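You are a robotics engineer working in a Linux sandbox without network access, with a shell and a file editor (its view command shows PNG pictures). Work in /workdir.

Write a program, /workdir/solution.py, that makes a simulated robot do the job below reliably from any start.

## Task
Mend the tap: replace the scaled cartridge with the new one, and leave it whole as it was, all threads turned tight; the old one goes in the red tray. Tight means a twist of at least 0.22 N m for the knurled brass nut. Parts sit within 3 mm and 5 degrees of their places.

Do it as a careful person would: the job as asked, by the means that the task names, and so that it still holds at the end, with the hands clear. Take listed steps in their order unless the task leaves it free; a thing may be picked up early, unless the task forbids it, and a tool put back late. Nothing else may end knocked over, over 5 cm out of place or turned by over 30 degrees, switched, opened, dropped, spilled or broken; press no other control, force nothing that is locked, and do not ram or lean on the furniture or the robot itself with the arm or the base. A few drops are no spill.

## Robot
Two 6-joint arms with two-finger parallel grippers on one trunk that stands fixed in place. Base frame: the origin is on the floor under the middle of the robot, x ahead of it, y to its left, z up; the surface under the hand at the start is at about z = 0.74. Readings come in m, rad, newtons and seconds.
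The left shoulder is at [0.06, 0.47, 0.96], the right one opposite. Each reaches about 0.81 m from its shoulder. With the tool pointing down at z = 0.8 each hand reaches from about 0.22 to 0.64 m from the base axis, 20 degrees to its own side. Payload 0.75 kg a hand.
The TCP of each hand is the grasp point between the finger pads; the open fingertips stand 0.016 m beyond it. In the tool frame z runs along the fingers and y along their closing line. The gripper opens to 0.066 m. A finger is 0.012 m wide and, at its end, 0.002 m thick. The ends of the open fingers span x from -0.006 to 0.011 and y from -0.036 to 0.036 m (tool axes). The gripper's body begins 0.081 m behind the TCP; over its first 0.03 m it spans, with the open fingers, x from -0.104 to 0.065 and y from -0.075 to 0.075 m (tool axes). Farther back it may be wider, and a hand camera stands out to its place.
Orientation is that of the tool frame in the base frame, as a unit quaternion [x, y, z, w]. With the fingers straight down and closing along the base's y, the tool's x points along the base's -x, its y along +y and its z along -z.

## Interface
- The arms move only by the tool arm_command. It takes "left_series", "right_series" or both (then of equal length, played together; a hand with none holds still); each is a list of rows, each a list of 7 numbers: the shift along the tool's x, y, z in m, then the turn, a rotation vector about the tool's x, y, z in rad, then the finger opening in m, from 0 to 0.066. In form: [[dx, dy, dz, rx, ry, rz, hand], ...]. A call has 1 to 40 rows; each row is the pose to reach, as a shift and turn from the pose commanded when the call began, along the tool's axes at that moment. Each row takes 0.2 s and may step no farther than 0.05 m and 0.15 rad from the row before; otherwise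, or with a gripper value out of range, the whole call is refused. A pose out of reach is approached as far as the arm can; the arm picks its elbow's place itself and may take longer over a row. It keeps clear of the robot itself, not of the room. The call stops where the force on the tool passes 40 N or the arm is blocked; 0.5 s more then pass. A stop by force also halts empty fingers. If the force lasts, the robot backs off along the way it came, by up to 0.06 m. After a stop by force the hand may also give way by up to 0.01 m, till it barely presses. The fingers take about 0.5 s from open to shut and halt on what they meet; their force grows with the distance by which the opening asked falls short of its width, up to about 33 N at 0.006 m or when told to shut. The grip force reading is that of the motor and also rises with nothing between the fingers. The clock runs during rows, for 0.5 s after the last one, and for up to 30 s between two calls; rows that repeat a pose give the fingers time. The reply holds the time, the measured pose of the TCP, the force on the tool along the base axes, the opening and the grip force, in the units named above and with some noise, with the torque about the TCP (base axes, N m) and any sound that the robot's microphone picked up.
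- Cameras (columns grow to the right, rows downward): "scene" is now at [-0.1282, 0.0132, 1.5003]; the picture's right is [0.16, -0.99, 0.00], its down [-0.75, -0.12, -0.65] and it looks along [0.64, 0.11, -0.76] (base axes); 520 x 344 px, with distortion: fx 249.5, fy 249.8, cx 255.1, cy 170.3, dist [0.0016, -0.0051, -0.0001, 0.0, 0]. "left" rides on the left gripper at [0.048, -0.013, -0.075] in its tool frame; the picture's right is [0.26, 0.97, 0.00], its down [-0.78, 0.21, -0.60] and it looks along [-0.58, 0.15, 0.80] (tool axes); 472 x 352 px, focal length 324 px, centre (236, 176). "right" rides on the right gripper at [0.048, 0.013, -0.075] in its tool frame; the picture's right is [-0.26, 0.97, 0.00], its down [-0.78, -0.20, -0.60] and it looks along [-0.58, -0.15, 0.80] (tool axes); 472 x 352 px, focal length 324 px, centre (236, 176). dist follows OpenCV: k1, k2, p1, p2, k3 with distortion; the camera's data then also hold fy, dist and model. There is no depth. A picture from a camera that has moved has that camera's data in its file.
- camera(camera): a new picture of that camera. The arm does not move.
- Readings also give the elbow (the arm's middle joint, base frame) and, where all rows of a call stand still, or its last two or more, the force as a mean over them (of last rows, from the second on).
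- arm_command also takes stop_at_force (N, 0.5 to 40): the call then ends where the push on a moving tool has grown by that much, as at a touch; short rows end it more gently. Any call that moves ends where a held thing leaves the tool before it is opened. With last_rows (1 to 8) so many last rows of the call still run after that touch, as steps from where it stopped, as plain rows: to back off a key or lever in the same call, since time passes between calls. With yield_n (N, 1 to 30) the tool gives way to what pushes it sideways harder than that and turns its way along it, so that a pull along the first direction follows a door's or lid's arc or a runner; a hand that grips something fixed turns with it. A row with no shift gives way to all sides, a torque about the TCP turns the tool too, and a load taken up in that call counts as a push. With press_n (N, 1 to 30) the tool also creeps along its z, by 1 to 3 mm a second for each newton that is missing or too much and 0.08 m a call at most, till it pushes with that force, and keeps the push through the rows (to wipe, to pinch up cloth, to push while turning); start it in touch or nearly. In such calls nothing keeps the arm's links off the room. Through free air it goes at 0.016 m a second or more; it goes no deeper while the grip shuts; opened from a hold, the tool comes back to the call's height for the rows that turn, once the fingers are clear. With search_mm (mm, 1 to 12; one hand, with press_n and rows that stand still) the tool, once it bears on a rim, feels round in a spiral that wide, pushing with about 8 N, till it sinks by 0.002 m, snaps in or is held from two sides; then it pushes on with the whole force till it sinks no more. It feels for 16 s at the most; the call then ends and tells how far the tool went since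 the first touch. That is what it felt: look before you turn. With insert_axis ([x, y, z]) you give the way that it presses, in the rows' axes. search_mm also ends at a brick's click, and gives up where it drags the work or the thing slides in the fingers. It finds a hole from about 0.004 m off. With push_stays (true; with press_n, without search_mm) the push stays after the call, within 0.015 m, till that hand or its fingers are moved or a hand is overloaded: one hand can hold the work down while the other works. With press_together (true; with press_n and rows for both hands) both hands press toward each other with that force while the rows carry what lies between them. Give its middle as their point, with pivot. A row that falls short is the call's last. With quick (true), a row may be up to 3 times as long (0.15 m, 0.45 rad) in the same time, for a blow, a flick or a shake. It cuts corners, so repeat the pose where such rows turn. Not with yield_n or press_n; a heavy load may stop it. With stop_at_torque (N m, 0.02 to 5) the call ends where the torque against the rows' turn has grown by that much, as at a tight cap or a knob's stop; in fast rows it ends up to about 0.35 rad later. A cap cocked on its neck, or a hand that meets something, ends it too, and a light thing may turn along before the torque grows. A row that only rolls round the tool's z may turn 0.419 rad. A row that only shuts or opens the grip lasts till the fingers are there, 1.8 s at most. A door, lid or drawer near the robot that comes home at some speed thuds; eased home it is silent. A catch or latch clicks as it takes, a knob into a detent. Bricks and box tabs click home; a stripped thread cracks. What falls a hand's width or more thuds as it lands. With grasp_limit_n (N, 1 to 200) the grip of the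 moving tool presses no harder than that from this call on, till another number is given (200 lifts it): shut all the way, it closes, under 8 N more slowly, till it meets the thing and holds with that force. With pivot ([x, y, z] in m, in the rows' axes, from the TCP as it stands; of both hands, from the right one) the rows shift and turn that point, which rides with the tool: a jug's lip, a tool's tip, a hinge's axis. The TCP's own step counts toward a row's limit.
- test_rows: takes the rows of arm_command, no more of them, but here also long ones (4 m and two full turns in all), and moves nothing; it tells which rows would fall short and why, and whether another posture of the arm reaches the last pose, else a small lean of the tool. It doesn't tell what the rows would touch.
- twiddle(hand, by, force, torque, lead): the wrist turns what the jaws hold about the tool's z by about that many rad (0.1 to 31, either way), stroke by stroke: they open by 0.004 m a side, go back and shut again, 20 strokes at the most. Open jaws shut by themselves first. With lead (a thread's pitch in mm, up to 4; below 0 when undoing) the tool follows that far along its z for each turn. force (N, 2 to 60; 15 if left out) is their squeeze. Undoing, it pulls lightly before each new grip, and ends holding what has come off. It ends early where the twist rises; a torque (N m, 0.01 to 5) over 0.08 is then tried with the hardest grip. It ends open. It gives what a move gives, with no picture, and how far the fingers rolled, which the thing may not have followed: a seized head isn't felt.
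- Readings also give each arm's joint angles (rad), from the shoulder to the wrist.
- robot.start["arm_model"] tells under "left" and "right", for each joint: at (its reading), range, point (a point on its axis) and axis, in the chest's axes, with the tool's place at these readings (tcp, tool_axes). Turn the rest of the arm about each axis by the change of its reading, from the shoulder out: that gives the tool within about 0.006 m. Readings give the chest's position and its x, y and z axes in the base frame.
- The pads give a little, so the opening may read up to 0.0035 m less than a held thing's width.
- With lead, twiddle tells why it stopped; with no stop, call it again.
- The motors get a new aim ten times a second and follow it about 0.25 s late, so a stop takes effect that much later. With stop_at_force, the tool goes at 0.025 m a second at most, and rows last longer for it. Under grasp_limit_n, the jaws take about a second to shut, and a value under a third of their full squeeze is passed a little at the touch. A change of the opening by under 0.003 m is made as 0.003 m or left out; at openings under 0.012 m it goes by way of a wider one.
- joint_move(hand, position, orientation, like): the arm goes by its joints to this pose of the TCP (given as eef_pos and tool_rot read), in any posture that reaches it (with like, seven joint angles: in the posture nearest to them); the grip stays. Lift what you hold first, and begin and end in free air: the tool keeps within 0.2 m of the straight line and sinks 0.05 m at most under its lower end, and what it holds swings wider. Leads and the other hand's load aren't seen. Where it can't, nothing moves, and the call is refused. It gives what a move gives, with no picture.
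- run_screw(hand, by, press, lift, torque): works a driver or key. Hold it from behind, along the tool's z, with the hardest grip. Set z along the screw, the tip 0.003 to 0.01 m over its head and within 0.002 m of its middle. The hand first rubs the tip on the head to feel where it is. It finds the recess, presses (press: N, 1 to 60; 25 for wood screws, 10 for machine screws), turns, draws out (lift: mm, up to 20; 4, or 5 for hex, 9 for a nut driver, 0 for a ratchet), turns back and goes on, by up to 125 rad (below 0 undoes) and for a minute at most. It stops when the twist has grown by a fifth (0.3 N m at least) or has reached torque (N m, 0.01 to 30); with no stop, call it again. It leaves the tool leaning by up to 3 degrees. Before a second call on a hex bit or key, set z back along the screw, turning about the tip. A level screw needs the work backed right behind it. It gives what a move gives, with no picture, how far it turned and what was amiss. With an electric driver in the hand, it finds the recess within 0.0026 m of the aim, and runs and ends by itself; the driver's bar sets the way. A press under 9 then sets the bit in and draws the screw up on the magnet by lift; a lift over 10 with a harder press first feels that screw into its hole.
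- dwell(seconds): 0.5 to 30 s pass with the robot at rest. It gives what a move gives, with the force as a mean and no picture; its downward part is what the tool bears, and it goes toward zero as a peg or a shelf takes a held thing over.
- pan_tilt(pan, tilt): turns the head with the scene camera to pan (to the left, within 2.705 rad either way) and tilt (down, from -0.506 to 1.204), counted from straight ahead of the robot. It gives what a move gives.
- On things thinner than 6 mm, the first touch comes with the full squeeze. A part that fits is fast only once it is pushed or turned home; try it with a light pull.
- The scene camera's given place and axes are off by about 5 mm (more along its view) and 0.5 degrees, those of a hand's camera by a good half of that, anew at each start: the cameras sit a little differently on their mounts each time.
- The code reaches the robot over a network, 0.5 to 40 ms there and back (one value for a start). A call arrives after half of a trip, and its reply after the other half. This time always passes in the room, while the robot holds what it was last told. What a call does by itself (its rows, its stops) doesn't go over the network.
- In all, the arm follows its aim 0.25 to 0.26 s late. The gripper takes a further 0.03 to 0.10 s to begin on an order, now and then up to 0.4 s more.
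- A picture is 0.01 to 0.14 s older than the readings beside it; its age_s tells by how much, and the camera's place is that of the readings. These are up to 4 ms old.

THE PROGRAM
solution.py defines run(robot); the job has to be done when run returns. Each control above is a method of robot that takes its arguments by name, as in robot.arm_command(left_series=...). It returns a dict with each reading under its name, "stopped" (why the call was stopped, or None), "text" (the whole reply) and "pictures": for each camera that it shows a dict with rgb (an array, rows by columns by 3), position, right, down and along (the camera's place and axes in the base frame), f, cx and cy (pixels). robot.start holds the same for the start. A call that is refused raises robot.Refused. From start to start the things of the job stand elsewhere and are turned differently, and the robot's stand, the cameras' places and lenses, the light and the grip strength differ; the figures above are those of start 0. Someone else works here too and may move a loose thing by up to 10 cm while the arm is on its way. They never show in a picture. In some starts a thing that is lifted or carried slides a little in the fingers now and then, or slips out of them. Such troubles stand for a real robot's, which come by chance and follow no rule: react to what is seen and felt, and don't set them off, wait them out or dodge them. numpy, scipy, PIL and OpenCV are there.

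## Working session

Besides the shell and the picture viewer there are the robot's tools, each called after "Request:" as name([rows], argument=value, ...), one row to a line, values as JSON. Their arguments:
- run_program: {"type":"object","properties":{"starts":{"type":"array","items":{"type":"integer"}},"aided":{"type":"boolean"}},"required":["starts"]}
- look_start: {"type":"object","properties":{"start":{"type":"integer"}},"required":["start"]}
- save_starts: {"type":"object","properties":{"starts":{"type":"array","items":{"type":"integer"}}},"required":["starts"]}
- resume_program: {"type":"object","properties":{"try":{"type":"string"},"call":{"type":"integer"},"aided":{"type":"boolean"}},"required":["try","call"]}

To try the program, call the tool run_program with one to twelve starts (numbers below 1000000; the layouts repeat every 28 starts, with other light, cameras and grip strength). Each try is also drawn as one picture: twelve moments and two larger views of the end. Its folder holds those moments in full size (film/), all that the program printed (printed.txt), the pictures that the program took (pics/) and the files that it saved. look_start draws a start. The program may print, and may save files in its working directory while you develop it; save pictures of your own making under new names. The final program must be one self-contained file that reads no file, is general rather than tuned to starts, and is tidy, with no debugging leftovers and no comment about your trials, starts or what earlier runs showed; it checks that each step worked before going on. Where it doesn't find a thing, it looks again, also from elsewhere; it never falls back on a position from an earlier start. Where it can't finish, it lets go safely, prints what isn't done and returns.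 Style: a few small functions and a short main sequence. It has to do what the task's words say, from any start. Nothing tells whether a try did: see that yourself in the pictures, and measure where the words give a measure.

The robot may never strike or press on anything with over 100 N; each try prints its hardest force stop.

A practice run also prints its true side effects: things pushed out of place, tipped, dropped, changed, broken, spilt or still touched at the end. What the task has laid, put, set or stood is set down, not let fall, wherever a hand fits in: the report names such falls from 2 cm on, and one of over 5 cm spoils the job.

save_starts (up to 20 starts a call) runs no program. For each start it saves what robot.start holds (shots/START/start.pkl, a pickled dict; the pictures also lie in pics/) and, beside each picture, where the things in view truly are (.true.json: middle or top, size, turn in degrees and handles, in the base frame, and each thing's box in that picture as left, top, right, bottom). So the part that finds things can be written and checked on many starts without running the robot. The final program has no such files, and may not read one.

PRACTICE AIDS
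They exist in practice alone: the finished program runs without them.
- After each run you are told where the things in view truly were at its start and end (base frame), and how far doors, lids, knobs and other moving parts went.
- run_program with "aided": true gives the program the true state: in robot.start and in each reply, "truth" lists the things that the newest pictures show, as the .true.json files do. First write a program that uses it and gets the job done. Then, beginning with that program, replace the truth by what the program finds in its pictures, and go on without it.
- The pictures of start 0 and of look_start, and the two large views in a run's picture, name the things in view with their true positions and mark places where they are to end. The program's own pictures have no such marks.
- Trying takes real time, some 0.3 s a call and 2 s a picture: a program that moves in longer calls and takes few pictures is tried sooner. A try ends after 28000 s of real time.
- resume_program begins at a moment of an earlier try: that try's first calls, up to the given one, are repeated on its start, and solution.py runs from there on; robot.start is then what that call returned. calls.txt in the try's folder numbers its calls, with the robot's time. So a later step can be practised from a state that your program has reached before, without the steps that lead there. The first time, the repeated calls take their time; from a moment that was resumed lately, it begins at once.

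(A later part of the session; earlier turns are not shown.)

```bash
cd /workdir; for r in 018 020 021 ; do echo "=== $r"; sed -n '/^def main/,$p' runs/${r}_start0/solution.py; cat runs/${r}_start0/printed.txt | cut -c1-200 | head -90; done
```

```text
=== 018
def main(robot):
    arms=robot.resume(); a=min(arms,key=lambda a:norm(a.shoulder[:2]))
    R0=hand_rot(0)
    z0=0.098
    G=pose([0,0,z0],R0); a.go(G,step=0.012); st(a,'down',G); a.look()
    a.set_grip(0); st(a,'shut'); a.look()
    for z in z0+np.arange(0.004,0.05,0.004):
        G=pose([0,0,z],R0); a.go(G,rest=2); st(a,'pull',G); print('    ',[t['centre'] for t in a.reply['truth'] if t['name']=='scaled cartridge'])
    a.go(pose([0,0,0.18],R0)); a.look(); tr(a)
down t203.2 p[ 0.1 -1.  99.2] tilt[0.1 0.1] yaw-0.0 F[ 1.9 -2.4  4.4] M[ 0.2   0.21 -0.01] w65.5 ff0.1 err[ 0.1 -1.   1.2] [ 0.1 -0.1 -0.1]
shut t204.5 p[ 0.4 -1.1 98.9] tilt[ 0.3 -0. ] yaw-0.1 F[  9.1 -12.1  12.7] M[0.31 0.24 0.01] w33.6 ff33.1
pull t205.7 p[  0.   -0.5 100. ] tilt[-0.1  0.1] yaw-0.1 F[ -7.7   8.9 -15.7] M[-0.43 -0.43  0.01] w33.6 ff32.6 err[ 0.  -0.5 -2. ] [ 0.1  0.1 -0.1]
     [[0.41, 0.03, 0.835]]
pull t206.8 p[  0.1  -0.2 101.1] tilt[-0.3 -0. ] yaw-0.1 F[  5.7  -8.8 -12.3] M[-0.04 -0.16 -0.09] w33.6 ff32.8 err[ 0.1 -0.2 -4.9] [-0.   0.3 -0.1]
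     [[0.41, 0.03, 0.836]]
pull t207.9 p[  0.   -0.3 102.2] tilt[-0.2  0.1] yaw-0.1 F[ -3.4   4.6 -19. ] M[-0.54 -0.33  0.02] w33.6 ff33.1 err[ 0.  -0.3 -7.8] [ 0.1  0.2 -0.1]
     [[0.41, 0.03, 0.837]]
pull t209.0 p[ -0.1  -0.1 104.3] tilt[-0.3  0.3] yaw-0.1 F[ -3.5   3.1 -20.3] M[-0.54 -0.35  0.01] w33.6 ff33.3 err[-0.1 -0.1 -9.7] [ 0.3  0.3 -0.1]
     [[0.41, 0.03, 0.839]]
pull t210.1 p[ -0.2  -0.2 107.9] tilt[-0.3  0.5] yaw-0.2 F[  0.1  -0.5 -15.3] M[-0.52 -0.36 -0.02] w33.6 ff32.8 err[ -0.2  -0.2 -10.1] [ 0.5  0.3 -0.2]
     [[0.41, 0.03, 0.843]]
pull t211.2 p[ -0.1  -0.2 109.4] tilt[-0.4  0.5] yaw-0.2 F[  3.5  -3.9 -16.8] M[-0.59 -0.32 -0.03] w33.6 ff33.0 err[ -0.1  -0.2 -12.6] [ 0.5  0.4 -0.2]
     [[0.41, 0.03, 0.844]]
pull t212.3 p[ -0.6  -0.1 111.9] tilt[-0.5  0.7] yaw-0.1 F[  0.4  -0.2 -20.4] M[-0.62 -0.34 -0.04] w33.6 ff32.6 err[ -0.6  -0.1 -14.1] [ 0.7  0.5 -0.1]
     [[0.41, 0.03, 0.847]]
pull t213.4 p[ -1.4  -0.1 114. ] tilt[-0.9  0.7] yaw-0.0 F[  0.4  -0.7 -20.3] M[-0.53 -0.42 -0.06] w33.6 ff32.7 err[ -1.4  -0.1 -16. ] [ 0.7  0.9 -0. ]
     [[0.409, 0.03, 0.849]]
pull t214.6 p[ -1.6   0.1 115.7] tilt[-1.1  0.8] yaw0.0 F[ -0.7  -2.9 -20.4] M[-0.57 -0.42 -0.04] w33.6 ff32.9 err[ -1.6   0.1 -18.3] [0.8 1.1 0.1]
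     [[0.408, 0.031, 0.85]]
pull t215.7 p[ -2.    0.2 118.9] tilt[-1.2  1. ] yaw0.1 F[  7.8 -11.2 -15. ] M[-0.45 -0.1  -0.04] w33.6 ff33.1 err[ -2.    0.2 -19.1] [1.  1.2 0.1]
     [[0.408, 0.031, 0.853]]
pull t216.8 p[  0.6   0.1 140.5] tilt[-0.1  0.2] yaw0.1 F[-0.9  0.3 -7.4] M[-0.25 -0.16  0.04] w33.6 ff32.8 err[ 0.6  0.1 -1.5] [0.2 0.1 0.1]
     [[0.41, 0.03, 0.875]]
pull t217.9 p[  0.5   0.1 146.1] tilt[0.1 0. ] yaw-0.2 F[ 11.1 -13.6  -2.3] M[0.13 0.13 0.03] w33.6 ff33.0 err[0.5 0.1 0.1] [ 0.  -0.1 -0.2]
     [[0.41, 0.03, 0.881]]
    [('new cartridge', [-122.0, -34.0, 34.0], 75.0, 0), ('knurled brass nut', [3.0, 310.0, 16.0], -87.0, 0), ('chrome shroud', [-142.0, 83.0, 21.0], -90.0, 0), ('tap lever', [61.0, 183.0, 12.0], -180.
=== 020
def main(robot):
    arms=robot.resume(); a=min(arms,key=lambda a:norm(a.shoulder[:2]))
    R0=hand_rot(0); c=np.array([0.003,0.310,0]); N='knurled brass nut'
    a.grip=OPEN
    a.go(pose([0,0,0.18],R0),pose(c+0.18*UP,R0))
    orbit(a,c+0.02*UP,0.2,(-1.2,0,1.2))
    G=pose(c+0.08*UP,R0); a.go(G); a.look()
    G=pose(c+0.024*UP,R0); a.go(G,step=0.01); st(a,'down',G); a.look()
    a.set_grip(0); st(a,'shut'); a.look()
    R=hand_rot(bearing(-a.shoulder)+2.6)
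    a.go(pose(c+0.17*UP,R0),pose([0,0,0.17],R)); a.look(); st(a,'over'); print(thing(a,N))
    robot.cp('nut_held',arms)
    a.go(pose([0,0,0.12],R),step=0.008); st(a,'low'); a.look()
    for z in np.arange(0.112,0.09,-0.003):
        G=pose([0,0,z],R); a.go(G,rest=2); st(a,'push',G); print('      ',thing(a,N))
        if a.force[2]>10: break
    for k in range(5):
        for j in range(5):
            ok=a.roll(1.04,0.1,stop_at_torque=0.3); st(a,'roll'); print('      ',thing(a,N))
            if not ok: break
        if not ok: break
        a.set_grip(0.06); a.roll(-2.6-a.q[5]); 
        G=pose([0,0,0.098],hand_rot(hand_yaw(a.pose))); a.go(G); st(a,'cen',G)
        a.set_grip(0); st(a,'shut')
    robot.cp('nut_stop',arms)
    for j in range(8):
        a.roll(0.03,0.1); st(a,'more'); print('      ',thing(a,N))
        if abs(a.torque[2])>0.5: break
    a.set_grip(0.06); a.sync(); a.go(pose([0,0,0.17],a.pose[:3,:3]),pose([0,0,0.17],R0)); a.look(); st(a,'up'); tr(a)
    robot.cp('nut_on',arms)
down t335.9 p[  4.6 309.1  25.4] tilt[ 0.3 -0.1] yaw0.2 F[ 2.6 -0.7  4.9] M[0.08 0.27 0.05] w65.8 ff0.2 err[ 1.6 -0.9  1.4] [-0.1 -0.3  0.2]
shut t337.3 p[  4.4 309.2  25.2] tilt[ 0.2 -0.1] yaw0.2 F[-3.3  0.2  5.5] M[-0.04 -0.02 -0.02] w45.9 ff33.4
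over t342.0 p[ -0.2   0.2 168.9] tilt[-0.5  0.1] yaw97.8 F[-14.   17.8  -5.1] M[-0.26 -0.13 -0.02] w45.6 ff33.0
([-1.0, -1.0, 155.0], 9.0, 1)
CP nut_held 250
low t344.2 p[  0.9  -1.1 120.6] tilt[-0.2 -0.1] yaw97.8 F[ 2.3 -3.   3.3] M[ 0.23  0.17 -0.03] w45.6 ff32.5
push t345.3 p[  0.3  -0.8 114. ] tilt[ 0.1 -0.1] yaw97.9 F[ 12.7 -15.7  -2. ] M[0.22 0.22 0.  ] w45.6 ff32.5 err[ 0.3 -0.8  2. ] [-0.1 -0.1 -0.1]
       ([0.0, -2.0, 100.0], 9.0, 2)
push t346.4 p[  0.4  -1.2 109.1] tilt[ 0.2 -0.2] yaw97.9 F[ 2.8 -2.2  3.4] M[ 0.22  0.21 -0.01] w45.6 ff32.1 err[ 0.4 -1.2  0.1] [-0.2 -0.2 -0.1]
       ([-1.0, 0.0, 95.0], 8.0, 1)
push t347.5 p[  1.   -1.4 106.6] tilt[ 0.3 -0.3] yaw98.0 F[ 5.4 -7.1  7.8] M[ 0.24  0.45 -0.09] w45.6 ff32.4 err[ 1.  -1.4  0.6] [-0.3 -0.3 -0.1]
       ([0.0, 0.0, 93.0], 9.0, 0)
push t348.6 p[  1.2  -1.4 106.5] tilt[ 0.2 -0.4] yaw98.0 F[ 5.3 -7.3 11.1] M[ 0.25  0.04 -0.08] w45.6 ff32.2 err[ 1.2 -1.4  3.5] [-0.4 -0.2  0. ]
       ([0.0, 0.0, 93.0], 9.0, 0)
roll t351.5 p[  0.4  -1.4 105.8] tilt[ 0.1 -0.4] yaw39.1 F[  8.5 -11.4  14. ] M[0.38 0.39 0.1 ] w45.6 ff32.1
       ([0.0, 0.0, 92.0], -50.0, 0)
roll t354.4 p[  0.3  -0.6 105.7] tilt[-0.  -0.4] yaw-20.5 F[ 1.3 -1.3 12.1] M[-0.16  0.01  0.05] w45.4 ff32.0
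       ([0.0, 0.0, 92.0], -110.0, 0)
roll t357.4 p[  1.    0.1 105.2] tilt[-0.1 -0.4] yaw-80.2 F[ 7.8 -9.1 12.2] M[0.28 0.46 0.06] w45.4 ff32.6
       ([0.0, 0.0, 92.0], -170.0, 0)
roll t360.3 p[  1.6  -0.2 105. ] tilt[ 0.1 -0.4] yaw-139.6 F[-4.5  5.5  7.8] M[ 0.06 -0.19  0.04] w45.6 ff32.5
       ([0.0, 0.0, 92.0], 131.0, 0)
roll t363.3 p[  1.8  -0.8 104.5] tilt[ 0.1 -0.4] yaw160.7 F[-6.8  6.6  4.2] M[-0.24 -0.23  0.06] w45.4 ff32.4
       ([0.0, 0.0, 92.0], 71.0, 0)
cen t370.2 p[ 1.  -0.3 99.3] tilt[-0.  -0.1] yaw95.5 F[ 3.4 -2.   5.7] M[ 0.2   0.23 -0.01] w59.4 ff0.1 err[ 1.  -0.3  1.3] [-0.1  0.   0.1]
shut t371.5 p[ 0.9 -0.4 98.5] tilt[-0.  -0.1] yaw95.5 F[ 7.5 -7.3 10. ] M[ 0.23  0.34 -0.03] w45.6 ff33.2
roll t374.4 p[ 1.3 -0.4 98.2] tilt[ 0.1 -0.2] yaw36.3 F[ 11.5 -12.1  12.5] M[0.33 0.45 0.04] w45.6 ff32.9
       ([0.0, 0.0, 91.0], 12.0, 0)
roll t377.4 p[ 1.3 -1.  97.8] tilt[ 0.3 -0.2] yaw-23.0 F[ 10.  -12.   11.4] M[0.18 0.29 0.06] w45.6 ff32.9
       ([0.0, 0.0, 91.0], -47.0, 0)
roll t380.3 p[ 0.8 -1.2 97.6] tilt[ 0.3 -0.1] yaw-82.7 F[-9.3 13.   1. ] M[-0.45  0.18  0.07] w45.6 ff33.6
       ([0.0, 0.0, 91.0], -106.0, 0)
roll t383.2 p[ 0.7 -1.2 96.9] tilt[ 0.4 -0.2] yaw-142.4 F[ 10.3 -13.3  10.6] M[0.3  0.27 0.05] w45.6 ff33.1
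       ([0.0, 0.0, 91.0], -166.0, 0)
roll t386.1 p[ 0.5 -0.9 96.5] tilt[ 0.2 -0.2] yaw158.0 F[ 2.4 -2.3  5.8] M[-0.37  0.05  0.07] w45.6 ff33.1
       ([0.0, 0.0, 90.0], 135.0, 0)
cen t393.0 p[ 1.1 -0.8 99.7] tilt[ 0.2 -0.2] yaw94.6 F[ 12.2 -15.5  -2.6] M[0.21 0.21 0.06] w59.6 ff0.0 err[ 1.1 -0.8  1.7] [-0.2 -0.2  0. ]
shut t394.4 p[ 1.  -0.9 99.9] tilt[ 0.1 -0.3] yaw94.5 F[  7.  -11.1   0.6] M[-0.02 -0.25  0.  ] w45.9 ff32.8
roll t397.3 p[ 0.9 -0.9 99.7] tilt[ 0.1 -0.2] yaw35.2 F[ 0.9 -2.3 -0.6] M[-0.38 -0.37  0.08] w45.9 ff32.4
       ([0.0, 0.0, 90.0], 76.0, 0)
roll t400.2 p[ 1.  -0.6 99.5] tilt[ 0.1 -0.2] yaw-24.7 F[ 0.5 -2.   0. ] M[-0.05 -0.29  0.05] w45.6 ff32.9
       ([0.0, 0.0, 90.0], 16.0, 0)
roll t403.1 p[ 1.1 -0.5 99.5] tilt[ 0.1 -0.2] yaw-84.1 F[ 1.3 -2.3 -1.4] M[-0.06 -0.21  0.08] w45.6 ff32.6
       ([0.0, 0.0, 90.0], -43.0, 0)
roll t406.0 p[  1.5  -0.5 100.1] tilt[ 0.2 -0.2] yaw-143.7 F[  7.9 -10.    0.2] M[-0.08 -0.18  0.06] w45.6 ff31.9
       ([0.0, 0.0, 89.0], -101.0, 0)
roll t408.9 p[  1.3  -0.9 100.1] tilt[ 0.2 -0.3] yaw156.7 F[ 2.  -3.7 -5.2] M[0.24 0.11 0.1 ] w45.6 ff32.3
       ([0.0, 0.0, 89.0], -160.0, 0)
cen t415.4 p[  0.9  -0.6 101.3] tilt[ 0.1 -0.2] yaw95.5 F[ 5.8 -6.7 -2.9] M[ 0.18  0.11 -0.03] w59.6 ff0.0 err[ 0.9 -0.6  3.3] [-0.2 -0.1  0.2]
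shut t416.8 p[  1.   -1.4 101.5] tilt[ 0.3 -0.5] yaw95.5 F[-7.5  8.8 -6.1] M[-0.22 -0.25 -0.02] w46.2 ff33.1
roll t419.6 p[  0.1  -1.5 101.2] tilt[ 0.2 -0.4] yaw36.3 F[ 3.3 -3.  -3.2] M[-0.35 -0.06  0.1 ] w46.2 ff33.2
       ([0.0, 0.0, 89.0], 141.0, 0)
roll t422.6 p[  0.1  -0.6 101. ] tilt[ 0.1 -0.3] yaw-23.1 F[ 10.3 -11.7   0.1] M[0.02 0.24 0.03] w46.2 ff32.9
       ([0.0, 0.0, 89.0], 82.0, 0)
roll t425.5 p[  0.9   0.1 101.1] tilt[ 0.1 -0.4] yaw-82.5 F[ 2.1 -2.9  0.5] M[-0.22  0.3   0.09] w46.2 ff33.3
       ([0.0, 0.0, 88.0], 23.0, 0)
roll t427.3 p[  1.2   0.1 101.5] tilt[ 0.2 -0.4] yaw-105.4 F[ 7.7 -9.5  3.8] M[ 0.38  0.28 -0.29] w45.6 ff31.2 stopped in row 5 (left hand): the torque grew by the amount asked; the commanded pose is 
       ([0.0, 0.0, 88.0], 9.0, 0)
CP nut_stop 287
more t428.2 p[  1.2   0.1 101.5] tilt[ 0.2 -0.4] yaw-105.4 F[-9.   9.6  0. ] M[-0.37 -0.35  0.02] w45.6 ff31.1
       ([0.0, 0.0, 88.0], 9.0, 0)
more t429.1 p[  1.2   0.  101.6] tilt[ 0.3 -0.4] yaw-105.5 F[-8.6  9.5  1.1] M[-0.29 -0.24  0.48] w45.6 ff31.4
       ([0.0, 0.0, 88.0], 9.0, 0)
more t430.0 p[  1.3   0.6 101.6] tilt[ 0.2 -0.3] yaw-106.9 F[-8.2  9.4 -0.1] M[-0.23 -0.17  0.58] w45.6 ff30.9
       ([0.0, 0.0, 88.0], 9.0, 0)
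up t436.8 p[ -0.5  -1.6 175.9] tilt[ 0.3 -0.3] yaw-0.3 F[  8.7 -10.3  -0.6] M[ 0.14 -0.02 -0.02] w59.6 ff0.0
    [('new cartridge', [-1.0, 0.0, 94.0], -90.0, 0), ('knurled brass nut', [0.0, 0.0, 88.0], 9.0, 0), ('chrome shroud', [-142.0, 83.0, 21.0], -90.0, 0), ('tap lever', [61.0, 183.0, 12.0], -180.0, 0), 
CP nut_on 294
=== 021
def main(robot):
    arms=robot.resume(); a=min(arms,key=lambda a:norm(a.shoulder[:2]))
    a.sync()
    R0=hand_rot(0)
    for N,c,R,h,z1 in (('chrome shroud',np.array([-0.142,0.083,0]),R0,0.030,0.070),('tap lever',np.array([0.0615,0.149,0]),hand_rot(-np.pi/2),0.019,0.113)):
        a.grip=OPEN
        a.go(pose([0,0,0.18],R0),pose(c+0.18*UP,R))
        orbit(a,c+0.02*UP,0.2,(-1.2,0,1.2))
        G=pose(c+0.1*UP,R); a.go(G); a.look()
        G=pose(c+h*UP,R); a.go(G,step=0.01); st(a,'down',G); a.look()
        a.set_grip(0); st(a,'shut'); a.look()
        a.go(pose(c+0.175*UP,R),pose([0,0,0.175],R0)); a.look(); st(a,'over'); print(thing(a,N))
        robot.cp(N[-5:]+'_held',arms)
        a.go(pose([0,0,z1+h+0.02],R0),step=0.006); st(a,'low'); a.look()
        for z in z1+h+np.arange(0.016,-0.03,-0.003):
            G=pose([0,0,z],R0); a.go(G,rest=2); st(a,'push',G); print('      ',thing(a,N))
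            if a.force[2]>28: break
        a.look()
        a.set_grip(OPEN); a.sync(); a.go(pose([0,0,0.18],R0)); a.look(); st(a,'up'); tr(a)
        robot.cp(N[-5:]+'_on',arms)
    a.go(park_pose(a)); survey(robot)
down t453.2 p[-139.8   81.8   31.9] tilt[-0.  -0.1] yaw-0.1 F[ 1.8 -2.8  4.4] M[ 0.25  0.15 -0.04] w65.5 ff0.1 err[ 2.2 -1.2  1.9] [-0.1  0.  -0.1]
shut t454.6 p[-139.7   81.8   31.7] tilt[ 0.1 -0.1] yaw-0.1 F[-1.3  1.5 10.5] M[-0.39 -0.12 -0.06] w51.0 ff32.7
over t458.1 p[  0.1   1.4 174.4] tilt[0.  0.3] yaw0.1 F[-15.   16.9  -3.7] M[-0.21 -0.21  0.01] w51.0 ff33.2
([-3.0, 2.0, 163.0], -90.0, 0)
CP hroud_held 310
low t460.8 p[  1.9  -0.1 122.1] tilt[ 0.3 -0.1] yaw0.1 F[ 3.1 -2.7  5.2] M[ 0.19  0.17 -0.02] w51.0 ff32.7
push t462.0 p[  1.8  -0.5 118.5] tilt[ 0.3 -0.2] yaw-0.1 F[ 4.  -2.5  5. ] M[0.22 0.13 0.03] w51.0 ff33.0 err[ 1.8 -0.5  2.5] [-0.2 -0.3 -0.1]
       ([-1.0, 0.0, 107.0], -90.0, 0)
push t463.1 p[  1.8  -0.3 115.3] tilt[ 0.2 -0.3] yaw-0.1 F[ 4.8 -2.6  4.5] M[ 0.23  0.1  -0.01] w51.0 ff32.8 err[ 1.8 -0.3  2.3] [-0.3 -0.2 -0. ]
       ([-1.0, 0.0, 104.0], -90.0, 1)
push t464.2 p[  1.7  -0.5 112.2] tilt[ 0.2 -0.2] yaw-0.1 F[-0.5  2.6  4. ] M[0.16 0.16 0.01] w51.0 ff32.9 err[ 1.7 -0.5  2.2] [-0.2 -0.2 -0.1]
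       ([-1.0, 0.0, 101.0], -90.0, 0)
push t465.3 p[  1.9  -0.6 109.5] tilt[ 0.3 -0.4] yaw-0.0 F[ 3.4 -2.   4.3] M[ 0.22  0.13 -0.02] w51.0 ff33.5 err[ 1.9 -0.6  2.5] [-0.4 -0.3 -0. ]
       ([-1.0, 0.0, 98.0], -90.0, 1)
push t466.4 p[  1.8  -0.3 106.6] tilt[ 0.3 -0.2] yaw-0.0 F[-5.4  9.   2.3] M[ 0.16  0.15 -0.03] w51.0 ff33.0 err[ 1.8 -0.3  2.6] [-0.2 -0.3 -0. ]
       ([-1.0, 0.0, 95.0], -90.0, 0)
push t467.5 p[  2.1  -0.5 103.1] tilt[ 0.2 -0.2] yaw-0.0 F[ 5.1 -4.   4.5] M[ 0.29  0.11 -0.04] w51.0 ff32.9 err[ 2.1 -0.5  2.1] [-0.2 -0.2 -0. ]
       ([-1.0, 0.0, 92.0], -90.0, 0)
push t468.6 p[  2.3  -1.  103. ] tilt[ 0.3 -0.4] yaw0.0 F[ 2.7 -2.3  8. ] M[ 0.34  0.2  -0.04] w51.0 ff33.2 err[ 2.3 -1.   5. ] [-0.4 -0.3  0. ]
       ([0.0, 0.0, 92.0], -90.0, 1)
push t469.8 p[  2.6  -1.4 102.8] tilt[ 0.4 -0.5] yaw0.0 F[ 7.8 -6.  14.4] M[0.37 0.31 0.01] w51.0 ff33.1 err[ 2.6 -1.4  7.8] [-0.5 -0.4  0. ]
       ([0.0, -1.0, 91.0], -90.0, 1)
push t470.9 p[  2.8  -0.9 101.6] tilt[ 0.4 -0.4] yaw0.0 F[ 5.4 -5.2 17.2] M[ 0.54  0.36 -0.02] w51.0 ff32.1 err[ 2.8 -0.9  9.6] [-0.4 -0.4  0. ] heard: snap
       ([0.0, 0.0, 91.0], -90.0, 0)
push t472.0 p[  2.8  -0.9 101.5] tilt[ 0.5 -0.4] yaw0.0 F[ 6.1 -4.9 20.6] M[ 0.57  0.41 -0.04] w51.0 ff33.1 err[ 2.8 -0.9 12.5] [-0.4 -0.5  0. ]
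       ([0.0, 0.0, 91.0], -90.0, 0)
push t473.1 p[  2.8  -1.  101.4] tilt[ 0.6 -0.5] yaw0.0 F[ 3.8 -2.5 23.4] M[0.61 0.45 0.02] w51.0 ff32.8 err[ 2.8 -1.  15.4] [-0.5 -0.6  0. ]
       ([0.0, 0.0, 91.0], -90.0, 0)
push t474.2 p[  2.8  -1.  101.2] tilt[ 0.6 -0.6] yaw0.0 F[ 3.7 -0.2 25.2] M[ 0.59  0.48 -0.06] w51.0 ff33.2 err[ 2.8 -1.  18.2] [-0.6 -0.6  0. ]
       ([0.0, 0.0, 91.0], -90.0, 0)
push t475.3 p[  3.4  -0.7 100.4] tilt[ 0.8 -0.8] yaw-0.0 F[ 2.8  0.6 24.6] M[ 0.54  0.46 -0.05] w51.0 ff32.9 err[ 3.4 -0.7 20.4] [-0.8 -0.8 -0. ]
       ([0.0, 0.0, 91.0], -90.0, 0)
push t476.4 p[ 3.3 -1.1 99.6] tilt[ 0.8 -0.8] yaw-0.1 F[ 1.1  3.3 26.7] M[ 0.58  0.49 -0.05] w51.0 ff33.0 err[ 3.3 -1.1 22.6] [-0.8 -0.8 -0.1]
       ([0.0, 0.0, 91.0], -90.0, 0)
push t477.7 p[ 3.4 -1.  97.6] tilt[ 1.  -1.2] yaw-0.1 F[-0.3  2.  26.9] M[ 0.65  0.45 -0.08] w51.0 ff32.6 err[ 3.4 -1.  23.6] [-1.2 -1.  -0. ]
       ([0.0, 0.0, 91.0], -90.0, 0)
push t479.1 p[ 3.5 -0.9 96.9] tilt[ 1.2 -1.2] yaw-0.1 F[-1.5  5.2 29.8] M[ 0.69  0.51 -0.08] w51.0 ff32.8 err[ 3.5 -0.9 25.9] [-1.2 -1.2 -0.1]
       ([0.0, 0.0, 91.0], -90.0, 0)
up t482.6 p[ -1.    0.1 179.9] tilt[-0.2  0.2] yaw-0.1 F[-0.2 -0.5 -5.4] M[-0.27 -0.15 -0.02] w66.1 ff0.0
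    [('new cartridge', [-1.0, 0.0, 94.0], -90.0, 0), ('knurled brass nut', [0.0, 0.0, 88.0], 11.0, 0), ('chrome shroud', [0.0, 0.0, 91.0], -90.0, 0), ('tap lever', [61.0, 183.0, 12.0], -180.0, 0), ('s
CP hroud_on 333
down t500.7 p[ 62.4 148.1  19.7] tilt[ 0.3 -0.4] yaw-90.0 F[ 2.4 -1.8  3.9] M[ 0.21  0.19 -0.02] w66.1 ff0.0 err[ 0.9 -0.9  0.7] [-0.4 -0.3  0. ]
shut t502.0 p[ 62.1 148.2  19.1] tilt[ 0.2 -0.2] yaw-89.9 F[-4.1  2.   5.5] M[-0.17  0.1   0.03] w46.8 ff32.7
over t507.0 p[ -0.5  -0.1 172.8] tilt[-0.5  0.3] yaw-0.1 F[-14.2  17.2  -4.4] M[-0.18 -0.15 -0.03] w46.8 ff33.1
([-36.0, 0.0, 165.0], -90.0, 0)
CP lever_held 348
low t508.5 p[  0.4  -0.8 152.4] tilt[-0.1  0.1] yaw-0.1 F[ 14.9 -19.2  -1.1] M[0.22 0.17 0.01] w46.8 ff33.0
push t509.6 p[  0.4  -0.9 148.6] tilt[0.  0.1] yaw-0.2 F[ 15.1 -18.4   0. ] M[ 0.24  0.17 -0.01] w46.8 ff32.9 err[ 0.4 -0.9  0.6] [ 0.1 -0.  -0.2]
       ([-35.0, -1.0, 141.0], -90.0, 0)
push t510.7 p[  0.3  -0.7 145.6] tilt[0.  0.1] yaw0.1 F[ 14.5 -18.5   0.2] M[ 0.21  0.19 -0.02] w46.8 ff33.2 err[ 0.3 -0.7  0.6] [ 0.1 -0.   0.1]
       ([-35.0, -1.0, 138.0], -90.0, 0)
push t511.8 p[  0.4  -0.4 139.8] tilt[-0.  -0.1] yaw0.1 F[ 3.1 -4.5 -5.9] M[-0.23 -0.21  0.  ] w46.8 ff33.2 err[ 0.4 -0.4 -2.2] [-0.1  0.   0.1]
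       ([-35.0, 0.0, 132.0], -90.0, 0)
push t513.0 p[  0.4  -0.4 139.8] tilt[-0.  -0.1] yaw0.1 F[ 14.1 -17.5  -0.4] M[0.25 0.22 0.03] w46.8 ff32.7 err[ 0.4 -0.4  0.8] [-0.1  0.   0.1]
       ([-35.0, 0.0, 132.0], -90.0, 0)
push t514.1 p[  1.6  -0.7 139.3] tilt[ 0.1 -0.3] yaw0.1 F[ 11.7 -16.3  -0.7] M[0.21 0.19 0.04] w46.8 ff32.9 err[ 1.6 -0.7  3.3] [-0.3 -0.1  0.1]
       ([-34.0, -1.0, 132.0], -90.0, 1)
push t515.2 p[  1.2  -0.6 134.2] tilt[ 0.3 -0.3] yaw0.1 F[ 10.6 -12.7  14.5] M[0.35 0.21 0.  ] w46.8 ff33.5 err[ 1.2 -0.6  1.2] [-0.3 -0.3  0.1]
       ([-34.0, 0.0, 126.0], -90.0, 1)
push t516.3 p[  1.3  -0.9 134.1] tilt[ 0.4 -0.4] yaw0.1 F[ 8.5 -9.7 13.9] M[ 0.38  0.21 -0.02] w46.8 ff33.1 err[ 1.3 -0.9  4.1] [-0.4 -0.4  0.1]
       ([-34.0, -1.0, 126.0], -90.0, 1)
push t517.4 p[  1.3  -1.  134.2] tilt[ 0.5 -0.4] yaw-0.0 F[ 0.3  0.9 13.2] M[0.1  0.08 0.02] w46.8 ff33.0 err[ 1.3 -1.   7.2] [-0.4 -0.5 -0. ]
       ([-34.0, -1.0, 126.0], -90.0, 1)
push t518.5 p[  1.4  -1.1 134.1] tilt[ 0.5 -0.4] yaw-0.0 F[ 5.2 -4.5 17.1] M[0.39 0.34 0.04] w46.8 ff32.9 err[ 1.4 -1.1 10.1] [-0.4 -0.5 -0. ]
       ([-34.0, -1.0, 126.0], -90.0, 1)
push t519.6 p[  1.7  -1.2 133.9] tilt[ 0.6 -0.5] yaw-0.0 F[ 6.1 -6.4 20.3] M[0.41 0.3  0.01] w46.8 ff33.1 err[ 1.7 -1.2 12.9] [-0.5 -0.6 -0. ]
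       ([-34.0, -1.0, 127.0], -90.0, 0)
push t520.8 p[  1.6  -0.7 132.1] tilt[ 0.6 -0.4] yaw-0.1 F[ 1.6  0.8 20.8] M[0.2  0.14 0.06] w46.8 ff32.9 err[ 1.6 -0.7 14.1] [-0.4 -0.6 -0.1] heard: snap
       ([-34.0, 0.0, 126.0], -90.0, 0)
push t521.9 p[  1.7  -0.7 131.7] tilt[ 0.7 -0.4] yaw-0.2 F[ 1.7 -2.  21.1] M[ 0.54  0.21 -0.01] w46.8 ff33.1 err[ 1.7 -0.7 16.7] [-0.4 -0.7 -0.2]
       ([-34.0, 0.0, 126.0], -90.0, 0)
push t523.0 p[  1.7  -0.8 131.7] tilt[ 0.7 -0.4] yaw-0.2 F[-1.   3.5 22.1] M[ 0.55  0.31 -0.06] w46.8 ff33.0 err[ 1.7 -0.8 19.7] [-0.4 -0.7 -0.2]
       ([-34.0, 0.0, 126.0], -90.0, 0)
push t524.1 p[  2.7  -0.7 127.6] tilt[ 0.9 -0.7] yaw-0.1 F[ 3.5 -1.5 24.1] M[0.57 0.35 0.  ] w46.5 ff31.5 err[ 2.7 -0.7 18.6] [-0.7 -0.9 -0.1]
       ([-34.0, 0.0, 126.0], -90.0, 0)
push t525.2 p[  2.9  -0.7 126.5] tilt[ 0.9 -0.8] yaw-0.1 F[ 3.1 -2.  25.6] M[ 0.65  0.35 -0.01] w46.5 ff31.9 err[ 2.9 -0.7 20.5] [-0.8 -0.9 -0. ]
       ([-34.0, 0.0, 126.0], -90.0, 0)
push t526.3 p[  2.9  -0.6 126. ] tilt[ 1.  -0.9] yaw-0.0 F[ 1.2  0.6 26.2] M[ 0.59  0.34 -0.06] w46.5 ff32.0 err[ 2.9 -0.6 23. ] [-0.9 -1.  -0. ]
       ([-34.0, 0.0, 126.0], -90.0, 0)
up t530.5 p[ -1.2  -0.4 177.5] tilt[-0.2  0.2] yaw-0.0 F[-12.5  15.7  -4.1] M[-0.27 -0.12 -0.03] w65.5 ff0.0
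    [('new cartridge', [-1.0, 0.0, 94.0], -90.0, 0), ('knurled brass nut', [0.0, 0.0, 88.0], 11.0, 0), ('chrome shroud', [0.0, 0.0, 91.0], -90.0, 0), ('tap lever', [-34.0, 0.0, 126.0], -90.0, 0), ('sc
CP lever_on 371
```

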